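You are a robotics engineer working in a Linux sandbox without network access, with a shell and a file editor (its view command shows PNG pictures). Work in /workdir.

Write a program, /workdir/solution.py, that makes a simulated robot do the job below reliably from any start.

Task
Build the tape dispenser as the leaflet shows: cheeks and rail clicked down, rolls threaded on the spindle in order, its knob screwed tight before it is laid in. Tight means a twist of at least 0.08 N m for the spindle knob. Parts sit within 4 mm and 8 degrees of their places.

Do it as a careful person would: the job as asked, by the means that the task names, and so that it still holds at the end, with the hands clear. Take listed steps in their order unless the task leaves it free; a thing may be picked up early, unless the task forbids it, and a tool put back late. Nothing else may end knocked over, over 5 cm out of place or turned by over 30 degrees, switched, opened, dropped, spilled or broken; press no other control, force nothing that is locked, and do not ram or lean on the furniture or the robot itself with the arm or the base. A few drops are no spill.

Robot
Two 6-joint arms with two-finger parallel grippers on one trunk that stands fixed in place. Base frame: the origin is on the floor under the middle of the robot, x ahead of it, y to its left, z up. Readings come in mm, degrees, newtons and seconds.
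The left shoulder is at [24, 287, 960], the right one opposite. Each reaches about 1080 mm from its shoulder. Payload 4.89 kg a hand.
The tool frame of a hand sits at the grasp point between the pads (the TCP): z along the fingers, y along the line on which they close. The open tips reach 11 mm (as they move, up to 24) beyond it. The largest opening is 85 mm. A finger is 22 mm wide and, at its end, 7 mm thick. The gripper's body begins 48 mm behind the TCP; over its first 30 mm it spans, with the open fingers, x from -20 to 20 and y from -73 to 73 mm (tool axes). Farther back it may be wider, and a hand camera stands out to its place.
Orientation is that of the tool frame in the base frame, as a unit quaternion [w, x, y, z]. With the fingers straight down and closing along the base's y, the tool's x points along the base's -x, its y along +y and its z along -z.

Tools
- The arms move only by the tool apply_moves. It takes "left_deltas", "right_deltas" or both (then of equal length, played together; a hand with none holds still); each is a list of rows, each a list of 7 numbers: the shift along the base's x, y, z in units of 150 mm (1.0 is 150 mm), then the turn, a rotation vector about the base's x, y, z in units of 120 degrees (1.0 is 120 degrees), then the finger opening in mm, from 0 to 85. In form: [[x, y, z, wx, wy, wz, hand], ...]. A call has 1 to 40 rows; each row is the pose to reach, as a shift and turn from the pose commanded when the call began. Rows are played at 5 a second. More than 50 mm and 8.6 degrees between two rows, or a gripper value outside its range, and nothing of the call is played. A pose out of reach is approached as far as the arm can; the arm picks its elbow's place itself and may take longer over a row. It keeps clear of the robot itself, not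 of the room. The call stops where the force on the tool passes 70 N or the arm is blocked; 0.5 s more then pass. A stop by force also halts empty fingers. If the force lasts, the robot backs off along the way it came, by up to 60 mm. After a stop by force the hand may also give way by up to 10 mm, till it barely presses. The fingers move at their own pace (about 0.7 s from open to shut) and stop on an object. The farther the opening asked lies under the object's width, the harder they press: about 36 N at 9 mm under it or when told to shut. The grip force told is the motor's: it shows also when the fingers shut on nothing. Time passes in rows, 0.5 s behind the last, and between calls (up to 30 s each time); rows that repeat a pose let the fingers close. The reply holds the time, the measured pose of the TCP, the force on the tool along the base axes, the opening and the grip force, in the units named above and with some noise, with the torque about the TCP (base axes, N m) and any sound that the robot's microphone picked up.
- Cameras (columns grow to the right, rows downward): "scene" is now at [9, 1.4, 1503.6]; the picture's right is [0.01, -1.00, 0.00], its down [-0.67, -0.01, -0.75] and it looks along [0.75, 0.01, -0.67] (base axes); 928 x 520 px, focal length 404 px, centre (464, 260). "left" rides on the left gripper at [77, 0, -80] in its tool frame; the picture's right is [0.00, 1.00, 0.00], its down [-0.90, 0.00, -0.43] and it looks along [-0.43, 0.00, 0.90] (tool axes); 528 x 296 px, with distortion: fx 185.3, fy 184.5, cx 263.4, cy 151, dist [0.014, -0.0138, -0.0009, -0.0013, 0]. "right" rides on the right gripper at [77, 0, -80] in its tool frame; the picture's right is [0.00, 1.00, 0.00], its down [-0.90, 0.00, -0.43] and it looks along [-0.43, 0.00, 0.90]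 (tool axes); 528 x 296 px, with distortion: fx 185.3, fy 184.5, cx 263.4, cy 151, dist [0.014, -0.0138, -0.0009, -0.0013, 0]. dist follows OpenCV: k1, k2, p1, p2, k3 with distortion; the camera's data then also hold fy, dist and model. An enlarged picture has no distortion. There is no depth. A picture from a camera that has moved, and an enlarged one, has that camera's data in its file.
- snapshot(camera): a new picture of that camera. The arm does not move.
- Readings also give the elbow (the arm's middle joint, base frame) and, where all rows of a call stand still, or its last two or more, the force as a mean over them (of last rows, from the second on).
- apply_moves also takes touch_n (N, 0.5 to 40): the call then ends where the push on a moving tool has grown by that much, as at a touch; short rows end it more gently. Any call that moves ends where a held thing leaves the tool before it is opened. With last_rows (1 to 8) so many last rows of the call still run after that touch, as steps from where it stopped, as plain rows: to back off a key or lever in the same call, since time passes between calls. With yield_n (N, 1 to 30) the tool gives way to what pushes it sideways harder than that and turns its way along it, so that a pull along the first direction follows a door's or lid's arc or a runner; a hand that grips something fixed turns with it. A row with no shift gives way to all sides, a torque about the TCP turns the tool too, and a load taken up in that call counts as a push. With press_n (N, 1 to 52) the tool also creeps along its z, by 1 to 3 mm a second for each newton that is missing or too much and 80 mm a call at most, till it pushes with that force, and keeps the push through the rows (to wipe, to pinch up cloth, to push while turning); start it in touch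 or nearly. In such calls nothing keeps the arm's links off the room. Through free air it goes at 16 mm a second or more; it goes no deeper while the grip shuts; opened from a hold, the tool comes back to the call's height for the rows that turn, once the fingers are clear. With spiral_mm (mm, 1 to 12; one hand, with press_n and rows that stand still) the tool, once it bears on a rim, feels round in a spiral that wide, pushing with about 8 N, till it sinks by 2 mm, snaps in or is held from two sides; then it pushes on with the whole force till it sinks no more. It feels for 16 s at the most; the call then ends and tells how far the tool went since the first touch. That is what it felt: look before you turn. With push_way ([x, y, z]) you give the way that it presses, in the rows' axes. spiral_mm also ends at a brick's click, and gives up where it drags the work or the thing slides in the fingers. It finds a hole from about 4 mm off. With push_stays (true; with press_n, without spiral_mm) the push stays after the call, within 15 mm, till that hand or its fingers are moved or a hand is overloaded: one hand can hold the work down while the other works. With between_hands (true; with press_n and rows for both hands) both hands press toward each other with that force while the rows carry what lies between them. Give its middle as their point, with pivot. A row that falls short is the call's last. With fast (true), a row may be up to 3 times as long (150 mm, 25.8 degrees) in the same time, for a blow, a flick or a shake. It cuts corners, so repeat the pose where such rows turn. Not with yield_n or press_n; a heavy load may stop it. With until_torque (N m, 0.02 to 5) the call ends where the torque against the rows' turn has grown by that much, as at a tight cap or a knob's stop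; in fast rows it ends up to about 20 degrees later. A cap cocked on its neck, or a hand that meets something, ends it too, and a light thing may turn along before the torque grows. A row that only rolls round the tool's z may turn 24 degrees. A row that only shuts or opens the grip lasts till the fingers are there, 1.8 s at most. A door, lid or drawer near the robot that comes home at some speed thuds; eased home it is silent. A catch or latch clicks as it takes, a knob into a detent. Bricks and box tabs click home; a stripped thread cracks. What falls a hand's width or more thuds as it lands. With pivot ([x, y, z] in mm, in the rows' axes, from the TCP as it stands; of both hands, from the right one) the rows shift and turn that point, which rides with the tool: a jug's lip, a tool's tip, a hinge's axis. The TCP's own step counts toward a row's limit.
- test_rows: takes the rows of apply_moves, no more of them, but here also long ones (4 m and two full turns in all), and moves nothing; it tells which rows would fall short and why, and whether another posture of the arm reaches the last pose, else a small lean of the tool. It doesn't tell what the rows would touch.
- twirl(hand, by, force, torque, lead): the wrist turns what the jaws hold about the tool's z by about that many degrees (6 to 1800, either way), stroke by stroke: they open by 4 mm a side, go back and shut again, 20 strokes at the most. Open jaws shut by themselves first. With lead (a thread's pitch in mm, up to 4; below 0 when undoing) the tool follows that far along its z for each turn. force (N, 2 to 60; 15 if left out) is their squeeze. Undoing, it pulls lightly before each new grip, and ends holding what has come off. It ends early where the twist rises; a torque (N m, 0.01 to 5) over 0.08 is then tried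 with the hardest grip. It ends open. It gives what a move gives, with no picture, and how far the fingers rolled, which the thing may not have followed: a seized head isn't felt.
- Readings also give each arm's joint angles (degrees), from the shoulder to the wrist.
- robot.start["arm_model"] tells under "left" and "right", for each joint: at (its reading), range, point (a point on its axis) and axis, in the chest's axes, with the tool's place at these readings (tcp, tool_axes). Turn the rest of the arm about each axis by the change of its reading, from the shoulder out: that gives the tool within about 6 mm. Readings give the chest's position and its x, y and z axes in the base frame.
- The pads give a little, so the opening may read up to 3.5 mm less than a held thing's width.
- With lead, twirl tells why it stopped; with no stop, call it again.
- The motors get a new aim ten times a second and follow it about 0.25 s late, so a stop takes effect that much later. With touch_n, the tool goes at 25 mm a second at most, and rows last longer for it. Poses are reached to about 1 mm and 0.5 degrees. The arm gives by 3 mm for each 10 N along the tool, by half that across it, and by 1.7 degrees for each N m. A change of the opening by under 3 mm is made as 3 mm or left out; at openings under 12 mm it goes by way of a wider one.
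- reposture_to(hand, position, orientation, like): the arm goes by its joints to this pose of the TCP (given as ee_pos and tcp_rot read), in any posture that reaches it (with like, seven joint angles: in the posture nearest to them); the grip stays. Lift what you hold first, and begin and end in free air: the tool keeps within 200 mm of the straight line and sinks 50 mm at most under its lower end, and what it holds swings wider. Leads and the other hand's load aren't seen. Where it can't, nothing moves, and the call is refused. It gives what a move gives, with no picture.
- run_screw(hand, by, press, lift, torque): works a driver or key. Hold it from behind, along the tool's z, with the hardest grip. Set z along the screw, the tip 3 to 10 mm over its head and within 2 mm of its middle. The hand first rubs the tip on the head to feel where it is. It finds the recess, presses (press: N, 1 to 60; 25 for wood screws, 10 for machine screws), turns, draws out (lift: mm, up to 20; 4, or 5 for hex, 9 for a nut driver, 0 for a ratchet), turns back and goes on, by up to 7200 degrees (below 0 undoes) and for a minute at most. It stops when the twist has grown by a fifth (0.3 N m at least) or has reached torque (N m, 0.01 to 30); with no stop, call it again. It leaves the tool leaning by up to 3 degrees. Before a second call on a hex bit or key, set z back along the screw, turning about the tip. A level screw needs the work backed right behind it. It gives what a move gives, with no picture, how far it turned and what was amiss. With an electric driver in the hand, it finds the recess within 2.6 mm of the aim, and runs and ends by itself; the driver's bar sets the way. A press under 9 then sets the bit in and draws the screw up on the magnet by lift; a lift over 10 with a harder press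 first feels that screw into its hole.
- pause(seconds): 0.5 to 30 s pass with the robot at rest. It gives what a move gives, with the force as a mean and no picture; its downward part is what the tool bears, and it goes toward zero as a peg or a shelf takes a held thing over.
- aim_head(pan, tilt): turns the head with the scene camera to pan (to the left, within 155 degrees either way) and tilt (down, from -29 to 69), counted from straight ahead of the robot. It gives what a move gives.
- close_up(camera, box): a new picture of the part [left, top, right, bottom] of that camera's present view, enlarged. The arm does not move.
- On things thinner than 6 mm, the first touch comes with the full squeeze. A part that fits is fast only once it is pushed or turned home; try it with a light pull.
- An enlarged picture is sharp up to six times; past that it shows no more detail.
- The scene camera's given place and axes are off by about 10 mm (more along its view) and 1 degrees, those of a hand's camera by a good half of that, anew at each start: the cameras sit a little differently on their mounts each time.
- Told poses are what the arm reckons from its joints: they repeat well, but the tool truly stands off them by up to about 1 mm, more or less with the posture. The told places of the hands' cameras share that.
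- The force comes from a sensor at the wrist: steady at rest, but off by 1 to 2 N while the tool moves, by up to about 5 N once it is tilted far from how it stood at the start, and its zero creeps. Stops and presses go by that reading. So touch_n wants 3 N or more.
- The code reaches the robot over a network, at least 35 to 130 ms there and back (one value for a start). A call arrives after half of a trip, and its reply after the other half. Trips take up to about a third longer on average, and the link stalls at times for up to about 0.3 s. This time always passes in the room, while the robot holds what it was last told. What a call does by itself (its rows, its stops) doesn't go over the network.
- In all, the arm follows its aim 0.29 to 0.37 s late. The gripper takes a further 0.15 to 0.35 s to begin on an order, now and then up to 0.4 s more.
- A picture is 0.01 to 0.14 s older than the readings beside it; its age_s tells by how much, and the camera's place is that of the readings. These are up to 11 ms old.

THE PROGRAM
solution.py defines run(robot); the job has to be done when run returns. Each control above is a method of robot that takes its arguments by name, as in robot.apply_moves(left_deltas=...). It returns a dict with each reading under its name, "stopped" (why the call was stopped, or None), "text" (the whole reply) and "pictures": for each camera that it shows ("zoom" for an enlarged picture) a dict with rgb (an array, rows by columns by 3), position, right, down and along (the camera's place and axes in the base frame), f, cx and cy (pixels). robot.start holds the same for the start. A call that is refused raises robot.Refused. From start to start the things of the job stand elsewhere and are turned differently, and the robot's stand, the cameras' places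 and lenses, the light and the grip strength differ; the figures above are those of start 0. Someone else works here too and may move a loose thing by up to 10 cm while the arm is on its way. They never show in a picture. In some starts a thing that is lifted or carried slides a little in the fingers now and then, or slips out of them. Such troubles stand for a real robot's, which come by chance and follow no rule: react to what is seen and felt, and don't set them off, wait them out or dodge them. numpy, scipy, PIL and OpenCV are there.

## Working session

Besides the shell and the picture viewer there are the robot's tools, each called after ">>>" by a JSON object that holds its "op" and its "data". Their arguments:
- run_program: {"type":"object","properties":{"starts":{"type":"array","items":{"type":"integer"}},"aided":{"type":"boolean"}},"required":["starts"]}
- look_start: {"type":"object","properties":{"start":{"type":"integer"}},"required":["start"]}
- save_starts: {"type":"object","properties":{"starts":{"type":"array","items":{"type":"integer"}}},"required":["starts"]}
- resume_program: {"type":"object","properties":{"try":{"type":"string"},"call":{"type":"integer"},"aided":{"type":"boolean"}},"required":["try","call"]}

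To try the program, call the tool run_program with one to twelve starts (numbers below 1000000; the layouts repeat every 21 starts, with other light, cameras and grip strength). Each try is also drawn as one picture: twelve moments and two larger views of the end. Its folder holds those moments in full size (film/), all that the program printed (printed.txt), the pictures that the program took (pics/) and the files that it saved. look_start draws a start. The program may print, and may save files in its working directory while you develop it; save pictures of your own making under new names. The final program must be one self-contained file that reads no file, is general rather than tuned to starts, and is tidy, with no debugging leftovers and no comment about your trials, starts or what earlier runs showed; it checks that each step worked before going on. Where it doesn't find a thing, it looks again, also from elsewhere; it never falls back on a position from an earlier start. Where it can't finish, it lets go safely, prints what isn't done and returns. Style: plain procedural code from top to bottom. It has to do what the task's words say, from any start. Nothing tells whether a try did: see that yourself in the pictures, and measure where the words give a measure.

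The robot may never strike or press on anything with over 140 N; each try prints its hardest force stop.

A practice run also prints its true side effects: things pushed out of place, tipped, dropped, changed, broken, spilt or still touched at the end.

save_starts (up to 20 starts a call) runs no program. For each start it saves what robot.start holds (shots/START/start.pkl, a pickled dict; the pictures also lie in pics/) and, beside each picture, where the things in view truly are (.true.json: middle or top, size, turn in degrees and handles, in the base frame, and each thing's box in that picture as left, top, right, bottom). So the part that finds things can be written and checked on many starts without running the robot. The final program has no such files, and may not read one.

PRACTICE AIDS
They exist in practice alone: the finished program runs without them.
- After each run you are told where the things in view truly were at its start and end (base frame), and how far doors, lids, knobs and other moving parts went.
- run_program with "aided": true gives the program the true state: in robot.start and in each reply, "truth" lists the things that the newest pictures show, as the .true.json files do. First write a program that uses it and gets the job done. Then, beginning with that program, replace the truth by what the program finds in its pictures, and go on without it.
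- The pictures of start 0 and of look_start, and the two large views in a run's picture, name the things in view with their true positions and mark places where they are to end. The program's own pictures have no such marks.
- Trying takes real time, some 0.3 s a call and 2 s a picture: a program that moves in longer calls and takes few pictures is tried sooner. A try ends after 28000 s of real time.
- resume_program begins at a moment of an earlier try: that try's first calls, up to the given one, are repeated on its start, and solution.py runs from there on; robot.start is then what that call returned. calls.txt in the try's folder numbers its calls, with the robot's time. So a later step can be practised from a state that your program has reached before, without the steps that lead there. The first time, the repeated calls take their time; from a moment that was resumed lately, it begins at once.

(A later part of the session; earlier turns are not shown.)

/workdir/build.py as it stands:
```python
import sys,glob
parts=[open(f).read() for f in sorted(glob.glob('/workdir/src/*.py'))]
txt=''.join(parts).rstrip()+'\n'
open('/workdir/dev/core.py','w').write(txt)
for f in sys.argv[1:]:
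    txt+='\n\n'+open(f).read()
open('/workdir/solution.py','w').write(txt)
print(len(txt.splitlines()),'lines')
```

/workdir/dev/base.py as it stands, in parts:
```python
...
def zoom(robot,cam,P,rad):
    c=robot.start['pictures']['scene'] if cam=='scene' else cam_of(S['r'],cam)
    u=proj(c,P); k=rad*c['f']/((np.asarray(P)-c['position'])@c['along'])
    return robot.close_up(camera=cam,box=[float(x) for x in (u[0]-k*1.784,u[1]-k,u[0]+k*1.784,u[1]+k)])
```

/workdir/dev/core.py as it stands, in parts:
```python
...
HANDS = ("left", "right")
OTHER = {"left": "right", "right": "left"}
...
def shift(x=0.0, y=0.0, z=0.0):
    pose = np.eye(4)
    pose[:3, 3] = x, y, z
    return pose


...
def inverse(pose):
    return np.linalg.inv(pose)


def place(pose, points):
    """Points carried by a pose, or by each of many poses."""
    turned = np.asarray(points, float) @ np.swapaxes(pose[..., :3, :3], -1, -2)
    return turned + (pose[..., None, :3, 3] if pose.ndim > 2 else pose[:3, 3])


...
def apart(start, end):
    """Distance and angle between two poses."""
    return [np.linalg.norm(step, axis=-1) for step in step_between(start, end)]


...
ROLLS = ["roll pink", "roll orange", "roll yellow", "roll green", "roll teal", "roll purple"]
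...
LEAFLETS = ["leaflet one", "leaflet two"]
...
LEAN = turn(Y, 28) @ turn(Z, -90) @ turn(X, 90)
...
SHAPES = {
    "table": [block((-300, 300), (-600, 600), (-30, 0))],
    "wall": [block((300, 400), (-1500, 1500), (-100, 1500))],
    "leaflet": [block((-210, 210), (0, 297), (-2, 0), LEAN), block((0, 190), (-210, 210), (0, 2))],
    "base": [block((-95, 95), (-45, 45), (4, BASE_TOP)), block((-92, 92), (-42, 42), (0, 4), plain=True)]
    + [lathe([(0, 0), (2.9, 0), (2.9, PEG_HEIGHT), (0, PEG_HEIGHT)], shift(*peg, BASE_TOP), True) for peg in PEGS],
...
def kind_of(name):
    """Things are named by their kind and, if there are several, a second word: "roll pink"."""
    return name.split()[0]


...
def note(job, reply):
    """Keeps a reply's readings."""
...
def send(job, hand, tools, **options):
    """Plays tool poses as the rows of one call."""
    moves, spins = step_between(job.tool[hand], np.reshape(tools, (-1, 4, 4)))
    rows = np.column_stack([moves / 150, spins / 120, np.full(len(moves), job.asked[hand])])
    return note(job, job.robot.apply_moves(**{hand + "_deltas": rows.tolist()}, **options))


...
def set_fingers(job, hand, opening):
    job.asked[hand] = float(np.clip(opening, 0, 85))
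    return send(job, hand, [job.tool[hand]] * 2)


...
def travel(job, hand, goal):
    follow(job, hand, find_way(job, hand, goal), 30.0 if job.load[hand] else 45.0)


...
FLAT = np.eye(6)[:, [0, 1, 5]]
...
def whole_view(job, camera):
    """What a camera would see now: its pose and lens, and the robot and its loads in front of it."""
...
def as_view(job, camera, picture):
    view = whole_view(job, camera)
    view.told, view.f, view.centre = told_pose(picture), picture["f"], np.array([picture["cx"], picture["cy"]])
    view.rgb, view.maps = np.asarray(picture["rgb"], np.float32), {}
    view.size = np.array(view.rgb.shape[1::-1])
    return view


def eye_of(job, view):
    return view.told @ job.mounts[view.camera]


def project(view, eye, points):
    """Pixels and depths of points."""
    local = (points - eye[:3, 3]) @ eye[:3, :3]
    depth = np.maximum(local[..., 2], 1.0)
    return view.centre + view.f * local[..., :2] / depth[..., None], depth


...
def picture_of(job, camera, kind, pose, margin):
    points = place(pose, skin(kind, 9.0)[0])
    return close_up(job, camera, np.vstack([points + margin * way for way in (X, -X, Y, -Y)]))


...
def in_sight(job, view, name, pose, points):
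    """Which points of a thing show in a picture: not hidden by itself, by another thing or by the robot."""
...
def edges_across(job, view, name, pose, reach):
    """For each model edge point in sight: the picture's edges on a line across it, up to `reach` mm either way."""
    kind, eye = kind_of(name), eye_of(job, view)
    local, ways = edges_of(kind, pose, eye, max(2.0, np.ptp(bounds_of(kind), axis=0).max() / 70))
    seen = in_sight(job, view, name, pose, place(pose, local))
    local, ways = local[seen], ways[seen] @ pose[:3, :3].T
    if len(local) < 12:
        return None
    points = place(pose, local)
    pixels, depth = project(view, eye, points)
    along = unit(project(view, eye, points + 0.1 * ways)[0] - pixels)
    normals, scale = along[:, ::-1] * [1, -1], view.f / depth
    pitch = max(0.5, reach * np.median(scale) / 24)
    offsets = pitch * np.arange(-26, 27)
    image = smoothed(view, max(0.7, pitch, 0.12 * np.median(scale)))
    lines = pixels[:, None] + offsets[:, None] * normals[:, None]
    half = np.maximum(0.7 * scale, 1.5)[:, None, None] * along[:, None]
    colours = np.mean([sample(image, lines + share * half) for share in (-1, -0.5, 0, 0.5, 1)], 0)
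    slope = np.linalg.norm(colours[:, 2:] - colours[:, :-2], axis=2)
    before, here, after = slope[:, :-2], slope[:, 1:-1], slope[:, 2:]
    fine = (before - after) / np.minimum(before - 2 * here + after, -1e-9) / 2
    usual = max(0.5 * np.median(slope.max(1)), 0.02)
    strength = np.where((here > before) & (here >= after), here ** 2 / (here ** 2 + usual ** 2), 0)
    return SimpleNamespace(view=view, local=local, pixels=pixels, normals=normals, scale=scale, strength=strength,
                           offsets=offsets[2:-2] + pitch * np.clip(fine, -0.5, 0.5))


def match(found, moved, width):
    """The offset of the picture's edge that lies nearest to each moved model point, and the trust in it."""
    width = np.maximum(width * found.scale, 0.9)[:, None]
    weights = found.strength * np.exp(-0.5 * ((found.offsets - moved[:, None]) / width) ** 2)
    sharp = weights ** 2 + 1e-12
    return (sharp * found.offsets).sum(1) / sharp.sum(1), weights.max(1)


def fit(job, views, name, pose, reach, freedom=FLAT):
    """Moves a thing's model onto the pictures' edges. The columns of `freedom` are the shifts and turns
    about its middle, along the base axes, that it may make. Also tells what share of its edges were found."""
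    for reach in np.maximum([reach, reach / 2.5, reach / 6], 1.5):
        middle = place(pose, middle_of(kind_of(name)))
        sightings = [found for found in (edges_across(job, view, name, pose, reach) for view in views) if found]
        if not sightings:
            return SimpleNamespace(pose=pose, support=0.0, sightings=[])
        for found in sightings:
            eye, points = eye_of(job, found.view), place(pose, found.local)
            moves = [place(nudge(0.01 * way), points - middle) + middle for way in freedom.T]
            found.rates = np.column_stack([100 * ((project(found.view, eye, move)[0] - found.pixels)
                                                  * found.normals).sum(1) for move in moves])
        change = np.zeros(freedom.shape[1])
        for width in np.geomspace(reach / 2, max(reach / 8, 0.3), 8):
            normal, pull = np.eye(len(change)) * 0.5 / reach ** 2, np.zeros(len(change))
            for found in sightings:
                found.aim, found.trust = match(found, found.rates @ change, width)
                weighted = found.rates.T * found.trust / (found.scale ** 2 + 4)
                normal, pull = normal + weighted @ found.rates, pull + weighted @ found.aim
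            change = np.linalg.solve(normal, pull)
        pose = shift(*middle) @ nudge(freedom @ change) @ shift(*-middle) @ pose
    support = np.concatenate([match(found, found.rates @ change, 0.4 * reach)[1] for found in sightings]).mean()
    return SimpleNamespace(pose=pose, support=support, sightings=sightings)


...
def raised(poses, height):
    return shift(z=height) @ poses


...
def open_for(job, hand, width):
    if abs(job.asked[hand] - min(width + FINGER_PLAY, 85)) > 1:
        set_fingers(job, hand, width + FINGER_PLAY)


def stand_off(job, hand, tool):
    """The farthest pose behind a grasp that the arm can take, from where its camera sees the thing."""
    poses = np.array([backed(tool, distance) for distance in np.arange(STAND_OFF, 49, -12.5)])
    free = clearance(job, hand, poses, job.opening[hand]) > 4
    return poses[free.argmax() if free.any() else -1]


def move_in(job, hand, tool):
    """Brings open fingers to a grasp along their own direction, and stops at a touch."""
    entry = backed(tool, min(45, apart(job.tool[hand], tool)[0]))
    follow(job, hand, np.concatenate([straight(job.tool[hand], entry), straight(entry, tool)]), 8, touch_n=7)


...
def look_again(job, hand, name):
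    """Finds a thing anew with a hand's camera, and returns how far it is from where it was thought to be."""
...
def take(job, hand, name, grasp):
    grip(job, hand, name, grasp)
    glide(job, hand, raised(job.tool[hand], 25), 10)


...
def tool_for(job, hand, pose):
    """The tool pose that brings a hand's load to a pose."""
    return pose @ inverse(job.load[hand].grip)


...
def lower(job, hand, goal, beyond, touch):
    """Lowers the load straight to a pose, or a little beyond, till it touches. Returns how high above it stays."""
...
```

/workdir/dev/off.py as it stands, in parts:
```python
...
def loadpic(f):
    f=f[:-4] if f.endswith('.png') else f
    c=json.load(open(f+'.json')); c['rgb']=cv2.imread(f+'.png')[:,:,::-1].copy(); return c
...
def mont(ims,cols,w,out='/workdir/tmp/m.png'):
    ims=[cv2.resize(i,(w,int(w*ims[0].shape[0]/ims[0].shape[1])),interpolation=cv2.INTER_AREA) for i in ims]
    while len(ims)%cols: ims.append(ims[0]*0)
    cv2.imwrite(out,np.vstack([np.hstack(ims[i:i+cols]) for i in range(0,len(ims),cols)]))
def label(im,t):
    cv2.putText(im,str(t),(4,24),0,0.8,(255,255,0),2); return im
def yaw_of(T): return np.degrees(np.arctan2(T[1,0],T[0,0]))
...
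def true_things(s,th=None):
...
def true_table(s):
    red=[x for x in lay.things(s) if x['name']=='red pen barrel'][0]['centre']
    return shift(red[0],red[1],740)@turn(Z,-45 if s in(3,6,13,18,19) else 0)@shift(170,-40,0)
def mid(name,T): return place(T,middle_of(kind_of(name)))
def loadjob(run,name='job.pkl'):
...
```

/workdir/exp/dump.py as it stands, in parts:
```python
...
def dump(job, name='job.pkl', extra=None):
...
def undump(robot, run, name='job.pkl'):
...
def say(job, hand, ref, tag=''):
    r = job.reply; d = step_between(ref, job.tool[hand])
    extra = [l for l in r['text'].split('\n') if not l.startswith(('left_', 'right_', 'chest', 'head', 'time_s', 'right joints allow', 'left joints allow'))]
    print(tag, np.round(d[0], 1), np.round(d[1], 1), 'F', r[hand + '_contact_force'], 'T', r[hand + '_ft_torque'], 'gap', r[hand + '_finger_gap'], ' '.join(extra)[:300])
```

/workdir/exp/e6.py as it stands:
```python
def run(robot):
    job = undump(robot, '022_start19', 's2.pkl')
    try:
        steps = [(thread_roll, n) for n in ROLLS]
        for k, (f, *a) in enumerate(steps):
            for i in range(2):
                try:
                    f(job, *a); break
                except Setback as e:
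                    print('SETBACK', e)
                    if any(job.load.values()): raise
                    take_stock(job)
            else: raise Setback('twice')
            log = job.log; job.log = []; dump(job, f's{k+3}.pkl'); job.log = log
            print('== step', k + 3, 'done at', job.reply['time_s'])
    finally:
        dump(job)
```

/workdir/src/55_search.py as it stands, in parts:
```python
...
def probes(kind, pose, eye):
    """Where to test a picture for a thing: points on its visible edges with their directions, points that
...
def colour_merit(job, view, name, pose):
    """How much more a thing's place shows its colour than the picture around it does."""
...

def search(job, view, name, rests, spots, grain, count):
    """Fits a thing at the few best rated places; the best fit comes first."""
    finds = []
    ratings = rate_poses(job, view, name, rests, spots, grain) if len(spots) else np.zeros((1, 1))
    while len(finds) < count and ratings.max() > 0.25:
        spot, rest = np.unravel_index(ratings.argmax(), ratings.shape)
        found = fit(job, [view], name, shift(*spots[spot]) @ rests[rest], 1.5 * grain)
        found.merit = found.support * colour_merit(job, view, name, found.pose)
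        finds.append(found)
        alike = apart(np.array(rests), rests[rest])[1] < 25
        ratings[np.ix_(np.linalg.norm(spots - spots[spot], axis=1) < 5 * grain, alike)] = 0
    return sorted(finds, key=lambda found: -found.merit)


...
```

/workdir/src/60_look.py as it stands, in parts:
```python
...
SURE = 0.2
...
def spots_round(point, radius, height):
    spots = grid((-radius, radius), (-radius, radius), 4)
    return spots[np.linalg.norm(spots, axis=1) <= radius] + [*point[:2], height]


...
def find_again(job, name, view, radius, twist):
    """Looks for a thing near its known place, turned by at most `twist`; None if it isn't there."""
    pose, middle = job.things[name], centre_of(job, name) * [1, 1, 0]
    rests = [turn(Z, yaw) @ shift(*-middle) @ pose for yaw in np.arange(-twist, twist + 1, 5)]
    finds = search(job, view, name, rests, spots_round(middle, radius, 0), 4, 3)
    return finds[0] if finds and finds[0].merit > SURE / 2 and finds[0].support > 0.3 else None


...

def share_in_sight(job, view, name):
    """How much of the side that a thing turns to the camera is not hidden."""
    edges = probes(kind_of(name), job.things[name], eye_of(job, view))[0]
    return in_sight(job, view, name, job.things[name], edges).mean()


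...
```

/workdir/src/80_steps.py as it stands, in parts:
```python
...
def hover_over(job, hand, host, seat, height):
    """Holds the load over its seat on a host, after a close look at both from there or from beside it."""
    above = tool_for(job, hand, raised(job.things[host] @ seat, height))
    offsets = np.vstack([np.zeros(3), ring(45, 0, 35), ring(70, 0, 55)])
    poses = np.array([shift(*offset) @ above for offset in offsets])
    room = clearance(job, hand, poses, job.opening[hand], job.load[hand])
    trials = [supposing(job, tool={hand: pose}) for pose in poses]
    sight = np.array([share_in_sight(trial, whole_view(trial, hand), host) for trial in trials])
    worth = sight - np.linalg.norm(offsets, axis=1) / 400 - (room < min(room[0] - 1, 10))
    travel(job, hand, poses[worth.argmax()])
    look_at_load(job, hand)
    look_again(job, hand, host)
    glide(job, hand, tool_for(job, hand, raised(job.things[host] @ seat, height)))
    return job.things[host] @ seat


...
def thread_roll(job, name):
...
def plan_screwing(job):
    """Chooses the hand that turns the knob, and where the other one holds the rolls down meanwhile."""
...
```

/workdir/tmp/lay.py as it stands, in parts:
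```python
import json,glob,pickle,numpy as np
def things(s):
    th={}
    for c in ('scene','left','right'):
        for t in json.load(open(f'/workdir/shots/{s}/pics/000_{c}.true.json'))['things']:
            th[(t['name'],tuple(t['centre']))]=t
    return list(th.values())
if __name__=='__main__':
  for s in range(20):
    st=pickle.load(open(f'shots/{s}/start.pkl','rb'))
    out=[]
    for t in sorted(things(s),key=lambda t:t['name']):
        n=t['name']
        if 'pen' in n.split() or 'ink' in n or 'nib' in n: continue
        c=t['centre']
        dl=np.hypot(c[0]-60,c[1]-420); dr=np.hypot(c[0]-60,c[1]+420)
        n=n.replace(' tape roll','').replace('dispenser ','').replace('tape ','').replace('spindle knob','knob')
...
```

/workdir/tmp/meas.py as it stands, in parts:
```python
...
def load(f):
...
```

View /workdir/tmp/m.png

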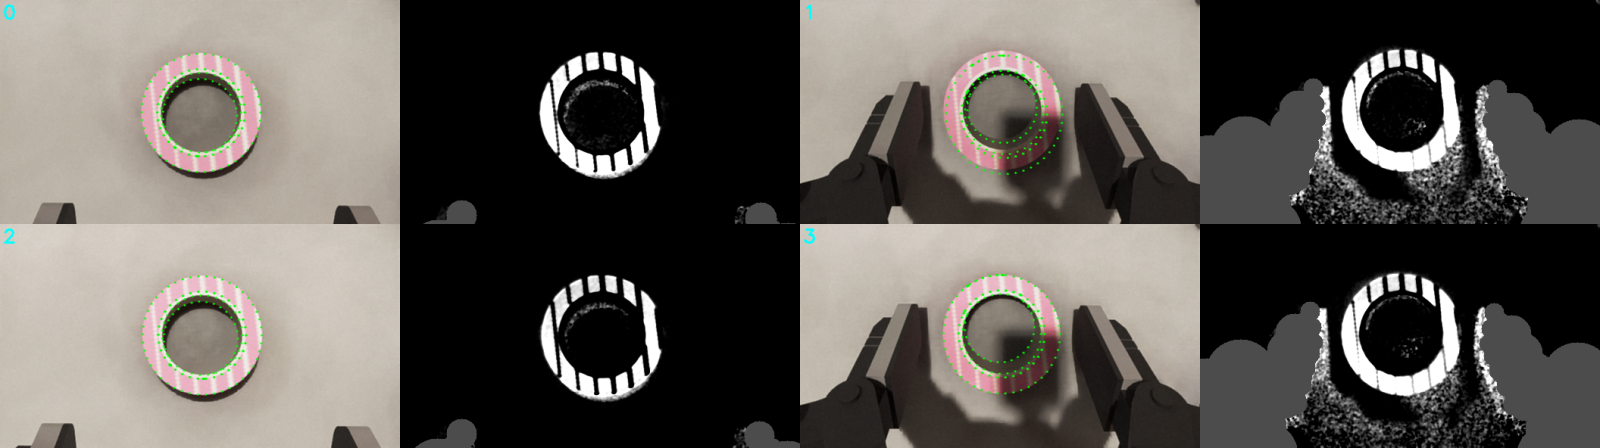

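```bash
cd /workdir && cp dev/core.py dev/core_old.py && python - <<'E'
import re
p='src/50_vision.py'; s=open(p).read()
s=s.replace('''    return SimpleNamespace(view=view, local=local, pixels=pixels, normals=normals, scale=scale, strength=strength,
                           offsets=offsets[2:-2] + pitch * np.clip(fine, -0.5, 0.5))
''','''    return SimpleNamespace(view=view, local=local, pixels=pixels, normals=normals, scale=scale, strength=strength,
                           pitch=pitch, offsets=offsets[2:-2] + pitch * np.clip(fine, -0.5, 0.5))
''')
s=s.replace('''def fit(job, views, name, pose, reach, freedom=FLAT):''','''def likeliest_change(sightings, reach):
    """Of many small changes of a thing's pose, the one that brings most of its edges onto edges of the pictures."""
    rates = np.vstack([found.rates / found.scale[:, None] for found in sightings])
    trials = np.random.default_rng(0).uniform(-1, 1, (1500 * (rates.shape[1] - 2), rates.shape[1]))
    trials[0] = 0
    changes = trials * np.minimum(0.55 * reach / np.sqrt(np.mean(rates ** 2, 0) + 1e-9), 2.5 * reach)
    scores = -0.015 * len(rates) * (trials ** 2).sum(1)
    for found in sightings:
        steps = np.arange(-27, 28)
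        trusts = np.array([match(found, np.full(len(found.rates), step * found.pitch), reach / 6)[1] for step in steps])
        moved = np.clip(np.round(changes @ found.rates.T / found.pitch), -27, 27).astype(int) + 27
        scores += trusts[moved, np.arange(len(found.rates))].sum(1)
    return changes[scores.argmax()]


def fit(job, views, name, pose, reach, freedom=FLAT):''')
s=s.replace('''        change = np.zeros(freedom.shape[1])
        for width in np.geomspace(reach / 2, max(reach / 8, 0.3), 8):''','''        change = likeliest_change(sightings, reach)
        for width in np.geomspace(reach / 4, max(reach / 8, 0.3), 5):''')
open(p,'w').write(s)
E
python build.py exp/dump.py exp/e6.py; cat > tmp/v3.py <<'E'
import sys; sys.path.insert(0,'/workdir/dev')
from off import *
import core_old as old
rng=np.random.default_rng(1); tt=[0,0]; tot=np.zeros(2); n=0
for run in ('022_start19','023_start19'):
  job=loadjob(run); job.load={h:None for h in HANDS}; tb=job.things['table']
  for k,(name,views,p0,p1,sh) in enumerate(job.log):
    if abs(p1[2,3]-tb[2,3])>9 and name!='x' and np.abs(p1[2,3]-p0[2,3])>1e-6: continue
    SHAPES.update(sh); old.SHAPES.update(sh)
    for f in (skin,bounds_of,old.skin,old.bounds_of): f.cache_clear()
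    job.things={'table':tb,name:p0}; res=[[],[]]
    for t in range(5):
        d=rng.uniform(-4,4,2)*(t>0); st=shift(*d)@p0
        for i,F in enumerate((old.fit,fit)):
            t0=time.time(); f=F(job,views,name,st,6); tt[i]+=time.time()-t0
            res[i].append((f.support,*(mid(name,f.pose)-mid(name,p0))[:2]))
    res=np.array(res); best=res.reshape(-1,3)[res[...,0].argmax()]
    bad=(np.linalg.norm(res[...,1:]-best[1:],axis=2)>0.8).sum(1); tot+=bad; n+=5
    if bad.any(): print(run[:3],k,name,np.round(best,2),bad,np.round(res[...,0].mean(1),2))
print(tot,n,tt)
E
python tmp/v3.py
```

```text
1550 lines
022 1 cheek two [ 0.34 -2.21  0.98] [3 2] [0.33 0.34]
022 17 roll pink [ 0.35 -0.54 -0.  ] [1 0] [0.35 0.35]
022 18 roll pink [ 0.35 -0.19 -0.27] [1 0] [0.34 0.35]
022 20 spindle [ 0.39 -1.09 -0.7 ] [1 0] [0.37 0.38]
023 0 roll pink [ 0.36 -0.52 -0.07] [1 0] [0.35 0.36]
023 3 roll pink [ 0.47 -0.04  0.23] [1 0] [0.44 0.47]
023 9 spindle [0.47 0.72 1.63] [1 0] [0.44 0.47]
023 17 spindle [0.53 0.3  1.85] [1 0] [0.49 0.53]
023 25 spindle [0.37 0.06 3.64] [2 1] [0.32 0.35]
[12.  3.] 170 [5.409126281738281, 9.028130292892456]
```

```bash
cd /workdir && python - <<'E'
p='src/60_look.py'; s=open(p).read()
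s=s.replace('''    finds = search(job, view, name, rests, spots_round(middle, radius, 0), 4, 3)
    return finds[0] if finds and finds[0].merit > SURE / 2 and finds[0].support > 0.3 else None
''','''    finds = search(job, view, name, rests, spots_round(middle, radius, 0), 4, 2) + [appraise(job, view, name, pose, 4)]
    best = max(finds, key=lambda found: found.merit * (1 - min(apart(found.pose, pose)[0], 20) / 150))
    return best if best.merit > SURE / 2 and best.support > 0.27 else None
''')
s=s.replace('''def share_in_sight(job, view, name):
    """How much of the side that a thing turns to the camera is not hidden."""
    edges = probes(kind_of(name), job.things[name], eye_of(job, view))[0]
    return in_sight(job, view, name, job.things[name], edges).mean()
''','''def share_in_sight(job, view, name, focus=None):
    """How much of the side that a thing turns to the camera is not hidden; with a focus, what is near it counts most."""
    edges = probes(kind_of(name), job.things[name], eye_of(job, view))[0]
    weights = None if focus is None else np.exp(-np.linalg.norm(edges - focus, axis=1) / 30)
    return np.average(in_sight(job, view, name, job.things[name], edges), weights=weights)
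''')
open(p,'w').write(s)
p='src/55_search.py'; s=open(p).read()
s=s.replace('''def search(job, view, name, rests, spots, grain, count):''','''def appraise(job, view, name, pose, reach):
    found = fit(job, [view], name, pose, reach)
    found.merit = found.support * colour_merit(job, view, name, found.pose)
    return found


def search(job, view, name, rests, spots, grain, count):''')
s=s.replace('''        found = fit(job, [view], name, shift(*spots[spot]) @ rests[rest], 1.5 * grain)
        found.merit = found.support * colour_merit(job, view, name, found.pose)
        finds.append(found)
''','''        finds.append(appraise(job, view, name, shift(*spots[spot]) @ rests[rest], 1.5 * grain))
''')
open(p,'w').write(s)
p='src/80_steps.py'; s=open(p).read()
s=s.replace('''    sight = np.array([share_in_sight(trial, whole_view(trial, hand), host) for trial in trials])
    worth = sight - np.linalg.norm(offsets, axis=1) / 400''','''    focus = (above @ job.load[hand].grip)[:3, 3]
    sight = np.array([share_in_sight(trial, whole_view(trial, hand), host, focus) for trial in trials])
    worth = sight - np.linalg.norm(offsets, axis=1) / 500''')
s+='''

def screw_knob(job):
    plan = plan_screwing(job)
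    turner, holder = plan.hand, OTHER[plan.hand]
    print(turner, plan.side.tilt, round(plan.worth, 2))
    way = inverse(job.things["spindle"]) @ plan.goal
    take(job, turner, "knob", plan.grasp)
    open_for(job, holder, 44)
    travel(job, holder, stand_off(job, holder, job.things["spindle"] @ plan.side.hold))
    look_again(job, holder, "spindle")
    move_in(job, holder, job.things["spindle"] @ plan.side.hold)
    say(job, holder, job.things["spindle"] @ plan.side.hold, "in")
    set_fingers(job, holder, 30)
    say(job, holder, job.things["spindle"] @ plan.side.hold, "shut")
    send(job, holder, [job.tool[holder]] * 12, press_n=18, push_way=[0, 0, -1], push_stays=True)
    say(job, holder, job.things["spindle"] @ plan.side.hold, "press")
    goal = hover_over(job, turner, "spindle", way, 22)
    print("touch", round(lower(job, turner, goal, 0, 4), 1))
    say(job, turner, tool_for(job, turner, goal), "down")
    return turner, holder, goal, plan
'''
open(p,'w').write(s)
E
cat > exp/e7.py <<'E'
def run(robot):
    job = undump(robot, '023_start19', 's6.pkl')
    try:
        for n in ROLLS[4:]:
            thread_roll(job, n)
        log = job.log; job.log = []; dump(job, 's8.pkl'); job.log = log
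        print('== rolls done at', job.reply['time_s'])
        turner, holder, goal, plan = screw_knob(job)
        log = job.log; job.log = []; dump(job, 's9.pkl', (turner, holder, goal, plan)); job.log = log
        print('== knob on at', job.reply['time_s'])
        ref = tool_for(job, turner, goal)
        for k in range(4):
            note(job, robot.twirl(hand=turner, by=1080, lead=1.0, torque=0.15))
            say(job, turner, ref, 'twirl'); print('   holder', job.reply[holder + '_contact_force'], job.reply[holder + '_ft_torque'])
            picture_of(job, holder, 'knob', goal, 10)
    finally:
        dump(job)
E
python build.py exp/dump.py exp/e7.py
```

```text
1578 lines
```

>>> {"op": "resume_program", "data": {"try": "023_start19", "call": 193}}

```text
start 19: the program crashed; ended at 603 s after 36 calls; force stops 0; side effects: washi knob is still touched; picture: runs/024_start19/film.png
truly, at the start (base frame, mm): dispenser base middle [767.0, 10.0, 755.0], turned 36.0 degrees; tape spindle middle [628.0, -70.0, 809.0], turned 3.0 degrees; pink tape roll middle [524.0, -115.0, 747.0], turned -48.0 degrees; orange tape roll middle [404.0, -76.0, 747.0], turned -125.0 degrees; yellow tape roll middle [567.0, -225.0, 747.0], turned -136.0 degrees; green tape roll middle [482.0, -19.0, 747.0], turned -139.0 degrees; teal tape roll middle [597.0, 116.0, 747.0], turned -45.0 degrees; purple tape roll middle [622.0, -167.0, 747.0], turned -95.0 degrees; dispenser cheek middle [590.0, 14.0, 747.0], turned -172.0 degrees; dispenser cheek middle [669.0, 193.0, 747.0], turned 142.0 degrees; tape rail middle [678.0, 88.0, 747.0], turned 66.0 degrees; spindle knob middle [560.0, -30.0, 756.0], turned 54.0 degrees; red pen barrel middle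 [852.0, 279.0, 805.0], turned 135.0 degrees; green ink cartridge middle [817.0, 315.0, 775.0], turned 135.0 degrees; blue pen barrel middle [887.0, 315.0, 805.0], turned 135.0 degrees; red ink cartridge middle [852.0, 350.0, 775.0], turned 135.0 degrees
truly, at the end (base frame, mm): dispenser base middle [766.0, 10.0, 755.0], turned 36.0 degrees; tape spindle middle [628.0, -70.0, 809.0], turned 3.0 degrees; pink tape roll middle [629.0, -70.0, 780.0], turned -53.0 degrees; orange tape roll middle [628.0, -71.0, 795.0], turned -144.0 degrees; yellow tape roll middle [628.0, -70.0, 810.0], turned -121.0 degrees; green tape roll middle [629.0, -70.0, 825.0], turned -156.0 degrees; teal tape roll middle [629.0, -70.0, 840.0], turned -50.0 degrees; purple tape roll middle [629.0, -70.0, 855.0], turned -82.0 degrees; dispenser cheek middle [712.0, -17.0, 787.0], turned -144.0 degrees; dispenser cheek middle [808.0, 53.0, 787.0], turned -144.0 degrees; tape rail middle [785.0, -17.0, 773.0], turned 36.0 degrees; spindle knob middle [558.0, -30.0, 781.0], turned 53.0 degrees; leaflet middle [844.0, -194.0, 873.0], turned -135.0 degrees; red pen barrel middle [852.0, 279.0, 805.0], turned 135.0 degrees; green ink cartridge middle [817.0, 315.0, 775.0], turned 135.0 degrees
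roll teal left -15 0.94
look roll teal [ 0.3 -1.2] 0.42
look roll teal [-0.3 -0.5] 0.41
in hand roll teal 0.7 43.9 [[0.4, 1.2, -0.6], [0.0, -0.1, 0.0]]
look spindle [ 1.2 -1.4] 0.41
touch 0.6
down [ 0.7 -0.1  0.6] [-0.   0.3 -0.2] F [-0.3, 1.2, 0.4] T [-0.2, -0.08, 0.04] gap 43.9 stopped in row 18 (left hand): the force on the tool changed by as much as was asked; the commanded pose now lies on the row's line, as far along as the tool got
roll purple right 0 0.98
look roll purple [-0.4  1.8] 0.48
look roll purple [0.4 0.5] 0.43
in hand roll purple 0.68 43.6 [[-0.1, 0.5, -0.4], [-0.0, -0.0, -0.0]]
look spindle [-0.9  1.9] 0.41
touch 0.7
down [ 0.5 -0.   0.7] [-0.  -0.1  0.3] F [-0.1, 0.5, 0.6] T [-0.07, -0.04, 0.01] gap 43.6 stopped in row 15 (right hand): the force on the tool changed by as much as was asked; the commanded pose now lies on the row's line, as far along as the tool got
== rolls done at 589.0
right -75 0.41
look knob [-0.3 -0.2] 0.33
look knob [-0.1 -0.5] 0.3
Traceback (most recent call last):
  File "solution.py", line 1569, in run
    turner, holder, goal, plan = screw_knob(job)
                                 ~~~~~~~~~~^^^^^
  File "solution.py", line 1499, in screw_knob
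    travel(job, holder, stand_off(job, holder, job.things["spindle"] @ plan.side.hold))
    ~~~~~~^^^^^^^^^^^^^^^^^^^^^^^^^^^^^^^^^^^^^^^^^^^^^^^^^^^^^^^^^^^^^^^^^^^^^^^^^^^^^
  File "solution.py", line 454, in travel
    follow(job, hand, find_way(job, hand, goal), 30.0 if job.load[hand] else 45.0)
                      ~~~~~~~~^^^^^^^^^^^^^^^^^
  File "solution.py", line 450, in find_way
    raise Setback(f"no free way for the {hand} arm")
<run_path>.Setback: no free way for the left arm
```

```bash
cd /workdir && python - <<'E'
p='src/80_steps.py'; s=open(p).read()
s=s.replace('''    take(job, turner, "knob", plan.grasp)
    open_for(job, holder, 44)
''','''    take(job, turner, "knob", plan.grasp)
    travel(job, turner, tool_for(job, turner, raised(plan.goal, 22)))
    open_for(job, holder, 44)
''')
open(p,'w').write(s)
p='exp/e7.py'; s=open(p).read()
s=s.replace("'023_start19', 's6.pkl'","'024_start19', 's8.pkl'")
s=s.replace('''        for n in ROLLS[4:]:
            thread_roll(job, n)
        log = job.log; job.log = []; dump(job, 's8.pkl'); job.log = log
        print('== rolls done at', job.reply['time_s'])
''','')
open(p,'w').write(s)
E
python build.py exp/dump.py exp/e7.py; grep " 589.0 s" runs/024_start19/calls.txt
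```

```text
1575 lines
222 589.0 s apply_moves
```

>>> {"op": "resume_program", "data": {"try": "024_start19", "call": 222}}

```text
start 19: the program ran to its end; ended at 815 s after 26 calls; force stops 0; side effects: washi roll yellow is still touched; washi roll green is still touched; picture: runs/025_start19/film.png
truly, at the start (base frame, mm): dispenser base middle [767.0, 10.0, 755.0], turned 36.0 degrees; tape spindle middle [628.0, -70.0, 809.0], turned 3.0 degrees; pink tape roll middle [524.0, -115.0, 747.0], turned -48.0 degrees; orange tape roll middle [404.0, -76.0, 747.0], turned -125.0 degrees; yellow tape roll middle [567.0, -225.0, 747.0], turned -136.0 degrees; green tape roll middle [482.0, -19.0, 747.0], turned -139.0 degrees; teal tape roll middle [597.0, 116.0, 747.0], turned -45.0 degrees; purple tape roll middle [622.0, -167.0, 747.0], turned -95.0 degrees; dispenser cheek middle [590.0, 14.0, 747.0], turned -172.0 degrees; dispenser cheek middle [669.0, 193.0, 747.0], turned 142.0 degrees; tape rail middle [678.0, 88.0, 747.0], turned 66.0 degrees; spindle knob middle [560.0, -30.0, 756.0], turned 54.0 degrees; red pen barrel middle [852.0, 279.0, 805.0], turned 135.0 degrees; green ink cartridge middle [817.0, 315.0, 775.0], turned 135.0 degrees; blue pen barrel middle [887.0, 315.0, 805.0], turned 135.0 degrees; red ink cartridge middle [852.0, 350.0, 775.0], turned 135.0 degrees
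truly, at the end (base frame, mm): dispenser base middle [766.0, 10.0, 755.0], turned 36.0 degrees; tape spindle middle [628.0, -70.0, 809.0], turned -25.0 degrees; pink tape roll middle [628.0, -70.0, 780.0], turned -60.0 degrees; orange tape roll middle [628.0, -71.0, 795.0], turned -150.0 degrees; yellow tape roll middle [628.0, -70.0, 810.0], turned -121.0 degrees; green tape roll middle [627.0, -70.0, 825.0], turned -155.0 degrees; teal tape roll middle [628.0, -70.0, 840.0], turned -49.0 degrees; purple tape roll middle [628.0, -70.0, 855.0], turned -81.0 degrees; dispenser cheek middle [712.0, -17.0, 787.0], turned -144.0 degrees; dispenser cheek middle [808.0, 53.0, 787.0], turned -144.0 degrees; tape rail middle [785.0, -17.0, 773.0], turned 36.0 degrees; spindle knob middle [628.0, -70.0, 882.0], turned 119.0 degrees; leaflet middle [844.0, -194.0, 873.0], turned -135.0 degrees; red pen barrel middle [852.0, 279.0, 805.0], turned 135.0 degrees; green ink cartridge middle [817.0, 315.0, 775.0], turned 135.0 degrees
right -75 0.41
look knob [-0.1 -0.2] 0.34
look knob [-0.2 -0.9] 0.31
look spindle [-0.9 -0.6] 0.26
in [-0.4 -0.8  0.2] [-0.1  0.   0.2] F [-7.1, -1.4, -0.4] T [0.0, -0.37, 0.82] gap 62.0 
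shut [-0.4 -0.6  0.5] [-0.1  0.1  0.1] F [-7.2, -1.0, 0.4] T [0.0, -0.4, 0.85] gap 43.2 
press [-0.9 -0.3  0. ] [-0.5 -0.7 -0. ] F [-7.3, -1.7, 17.4] T [-0.12, -0.43, 0.84] gap 43.2 
in hand knob 0.6 35.6 [[0.7, 0.4, 0.1], [-0.0, 0.2, 0.0]]
look spindle [-0.1 -1. ] 0.33
touch 6.5
down [0.3 0.4 6.5] [-0.  -0.2 -0. ] F [0.6, 0.7, -0.2] T [-0.1, 0.03, 0.01] gap 35.6 stopped in row 8 (right hand): the force on the tool changed by as much as was asked; the commanded pose now lies on the row's line, as far along as the tool got
== knob on at 632.3
twirl [-0.  -0.9  6.6] [  -0.4    0.  -150.5] F [0.5, 0.6, -0.1] T [-0.09, 0.08, -0.01] gap 52.0 fingers rolled: 1050.0 strokes: 7
   holder [-7.9, -1.3, 18.9] [-0.21, -0.56, 0.89]
twirl [0.9 0.2 5.7] [  -0.4    0.5 -150.7] F [-0.3, 0.1, -0.1] T [0.0, -0.02, 0.02] gap 52.4 fingers rolled: 900.0 strokes: 6
   holder [-7.9, -0.9, 18.2] [-0.26, -0.64, 0.84]
twirl [-0.   0.1  5.7] [  0.2   0.8 -14.6] F [0.0, 0.4, 0.2] T [-0.04, 0.02, -0.01] gap 52.0 fingers rolled: 205.0 strokes: 4 stopped: the twist at the wrist rose to the torque asked for
   holder [-7.8, -1.3, 17.9] [-0.26, -0.68, 0.92]
twirl [-0.5  0.2  5.9] [  0.1   0.5 -23.2] F [0.2, 0.8, 0.0] T [-0.1, 0.04, 0.02] gap 52.0 fingers rolled: 1.0 strokes: 2 stopped: the twist at the wrist rose to the torque asked for
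   holder [-7.1, -1.9, 17.9] [-0.26, -0.61, 0.89]
```

```bash
cd /workdir && ls runs/025_start19/pics | grep png | tail -8; python - <<'E'
import sys; sys.path.insert(0,'/workdir/dev')
from off import *
fs=sorted(glob.glob('/workdir/runs/025_start19/pics/*.png'))[-7:]
mont([cv2.imread(f) for f in fs]+[cv2.imread(sorted(glob.glob('/workdir/runs/025_start19/film/*'))[-2])],4,400)
E
tail -12 runs/025_start19/calls.txt
```

```text
272_zoom.png
277_zoom.png
282_zoom.png
283_zoom.png
289_zoom.png
292_zoom.png
294_zoom.png
297_zoom.png
237 625.7 s close_up
238 627.1 s close_up
239 630.1 s apply_moves
240 632.3 s apply_moves
241 699.8 s twirl
242 699.9 s close_up
243 765.5 s twirl
244 765.6 s close_up
245 801.9 s twirl
246 802.0 s close_up
247 815.1 s twirl
248 815.2 s close_up
```

View /workdir/tmp/m.png

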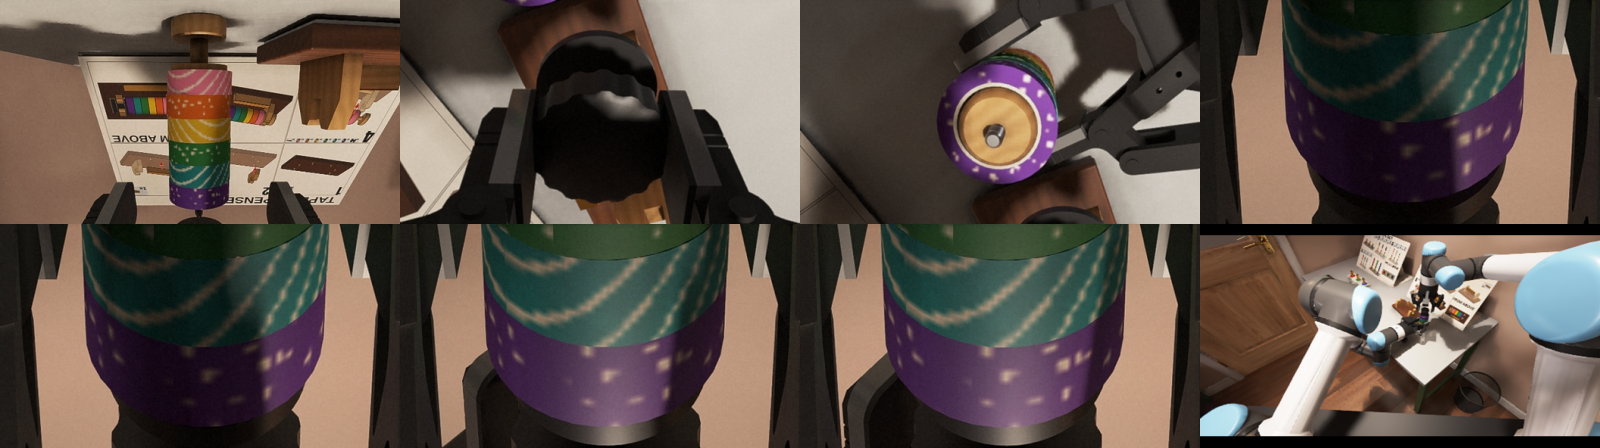

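```bash
cd /workdir && cat tmp/lay.py | head -30; python - <<'E'
import sys; sys.path.insert(0,'/workdir/dev')
from off import *
for s in (0,1,2,12,13,19):
    j=loadjob(f'017_start{s}'); th=pickle.load(open(f'/workdir/survey/{s}/truth.pkl','rb')) if s<19 else []
    T=true_table(s) if s<19 else j.things['table']
    print(s,[(t['centre'],t['yaw']) for t in th if 'leaf' in t['name']])
    for n in LEAFLETS: L=inverse(T)@j.things[n]; print('   ',np.round(j.things[n][:3,3]),round(yaw_of(j.things[n])),'| in table',np.round(L[:3,3]),round(yaw_of(L)))
    L=inverse(T)@j.things['table']; print('   table err',np.round(L[:3,3]),round(yaw_of(L),1))
for s in range(19):
    t=true_things(s); T=true_table(s); B=inverse(T)@t['base']
    print(s,len(t),'table',np.round(T[:2,3]),round(yaw_of(T)),'base',np.round(t['base'][:2,3]),round(yaw_of(t['base'])),'in table',np.round(B[:2,3]),round(yaw_of(B)),'spindle',np.round(t['spindle'][:2,3]))
E
ls survey survey/0
```

```text
import json,glob,pickle,numpy as np
def things(s):
    th={}
    for c in ('scene','left','right'):
        for t in json.load(open(f'/workdir/shots/{s}/pics/000_{c}.true.json'))['things']:
            th[(t['name'],tuple(t['centre']))]=t
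    return list(th.values())
if __name__=='__main__':
  for s in range(20):
    st=pickle.load(open(f'shots/{s}/start.pkl','rb'))
    out=[]
    for t in sorted(things(s),key=lambda t:t['name']):
        n=t['name']
        if 'pen' in n.split() or 'ink' in n or 'nib' in n: continue
        c=t['centre']
        dl=np.hypot(c[0]-60,c[1]-420); dr=np.hypot(c[0]-60,c[1]+420)
        n=n.replace(' tape roll','').replace('dispenser ','').replace('tape ','').replace('spindle knob','knob')
        out.append(f"{n[:4]}({c[0]:.0f},{c[1]:.0f}"+(f",{t['yaw']:.0f}°" if n in('base','leaflet') else '')+f")[{min(dl,dr):.0f}{'L' if dl<dr else 'R'}]"+('' if t['foot_top_z'][0]==740 else f"z{t['foot_top_z']}"))
    print(s,st['chest position'][2],' '.join(out))
0 []
    [1046.   13.  740.] 1 | in table [  71. -297.   -0.] 1
    [1044.  564.  740.] 1 | in table [ 69. 254.  -0.] 1
   table err [-9.  2. -0.] 0.1
1 []
    [991. 465. 739.] 1 | in table [ 66. 255.  -1.] 1
    [996. -85. 739.] 1 | in table [  71. -295.   -1.] 1
   table err [-11.   2.  -1.] 0.6
2 []
    [996. 559. 740.] -1 | in table [ 71. 249.  -0.] -1
    [993.   9. 740.] 0 | in table [  68. -301.   -0.] 0
   table err [  -6. -132.   -0.] -0.0
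12 []
    [1011.  618.  738.] -2 | in table [ 86. 258.  -2.] -2
    [978.  75. 738.] 2 | in table [  53. -285.   -2.] 2
   table err [-7.  1. -2.] -0.0
13 []
    [1098.  333.  740.] -44 | in table [ 66. 252.  -0.] 1
    [709. -36. 740.] -43 | in table [  52. -284.   -0.] 2
   table err [-11.   1.  -0.] 0.1
19 []
    [1169.  262.  739.] -45 | in table [ 77. 253.   0.] 0
    [ 793. -138.  739.] -46 | in table [  94. -296.    0.] -1
   table err [0. 0. 0.] 0.0
0 12 table [975. 310.] 0 base [968.   4.] -85 in table [  -7. -306.] -85 spindle [859.  18.]
1 12 table [925. 210.] 0 base [803. -88.] -177 in table [-122. -298.] -177 spindle [669. 133.]
2 12 table [925. 310.] 0 base [845. -63.] 82 in table [ -80. -373.] 82 spindle [746. -85.]
3 12 table [944. 131.] -45 base [702. -65.] -143 in table [ -33. -309.] -98 spindle [645. 143.]
4 12 table [925. 410.] 0 base [863. 118.] -90 in table [ -62. -292.] -90 spindle [834. 276.]
5 12 table [925. 310.] 0 base [900.  59.] -88 in table [ -25. -251.] -88 spindle [722. 214.]
6 12 table [873. 202.] -45 base [671.  -1.] -136 in table [   0. -286.] -91 spindle [785. 122.]
7 12 table [925. 210.] 0 base [ 905. -117.] -93 in table [ -20. -327.] -93 spindle [ 781. -301.]
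8 12 table [925. 210.] 0 base [920. -77.] -87 in table [  -5. -287.] -87 spindle [ 681. -278.]
9 12 table [925. 360.] 0 base [919.  29.] -95 in table [  -6. -331.] -95 spindle [807.  11.]
10 12 table [925. 310.] 0 base [864.  41.] 166 in table [ -61. -269.] 166 spindle [ 700. -244.]
11 12 table [925. 260.] 0 base [899. -15.] -101 in table [ -26. -275.] -101 spindle [ 775. -110.]
12 12 table [925. 360.] 0 base [900.  60.] -90 in table [ -25. -300.] -90 spindle [793.  36.]
13 12 table [873. 202.] -45 base [636.  66.] 46 in table [ -72. -263.] 91 spindle [450. 129.]
14 12 table [925. 360.] 0 base [900.  70.] -93 in table [ -25. -290.] -93 spindle [728. 102.]
15 12 table [925. 360.] 0 base [900.  60.] -90 in table [ -25. -300.] -90 spindle [812. 258.]
16 12 table [925. 410.] 0 base [901. 101.] -93 in table [ -24. -309.] -93 spindle [762. 146.]
17 12 table [975. 260.] 0 base [950. -40.] -90 in table [ -25. -300.] -90 spindle [720.  10.]
18 12 table [873. 273.] -45 base [658.  77.] -134 in table [ -14. -290.] -89 spindle [608. 163.]
survey:
0
1
10
11
12
13
14
15
16
17
18
19
2
3
4
5
6
7
8
9

survey/0:
calls.txt
film.png
fingers.pkl
pics
printed.txt
solution.py
truth.pkl
```

```bash
cd /workdir && python - <<'E'
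import sys; sys.path.insert(0,'/workdir/dev')
from off import *
ims=[]
for s in (0,1,2,12,13,19):
    j=loadjob(f'017_start{s}'); 
    import pickle
    L=min([j.things[n] for n in LEAFLETS],key=lambda T:(inverse(j.things['table'])@T)[1,3])@LEAN
    best=None
    for f in sorted(glob.glob(f'/workdir/survey/{s}/pics/*zoom.png')):
        p=loadpic(f); v=as_view(j,'scene',p)
        if np.linalg.norm(v.told[:3,3]-[9,0,1500])>150: continue
        px=project(v,v.told,place(L,[(-230,310,0),(230,310,0),(230,-10,0),(-230,-10,0)]))[0]
        H=cv2.getPerspectiveTransform(px.astype(np.float32),np.float32([(0,0),(690,0),(690,480),(0,480)]))
        w=cv2.warpPerspective(p['rgb'][:,:,::-1].copy(),H,(690,480))
        best=w if best is None else np.where(best.sum(2,keepdims=True)>30,best,w)
    ims.append(label(best,s))
mont(ims,3,560)
E
```

```text
(no output)
```

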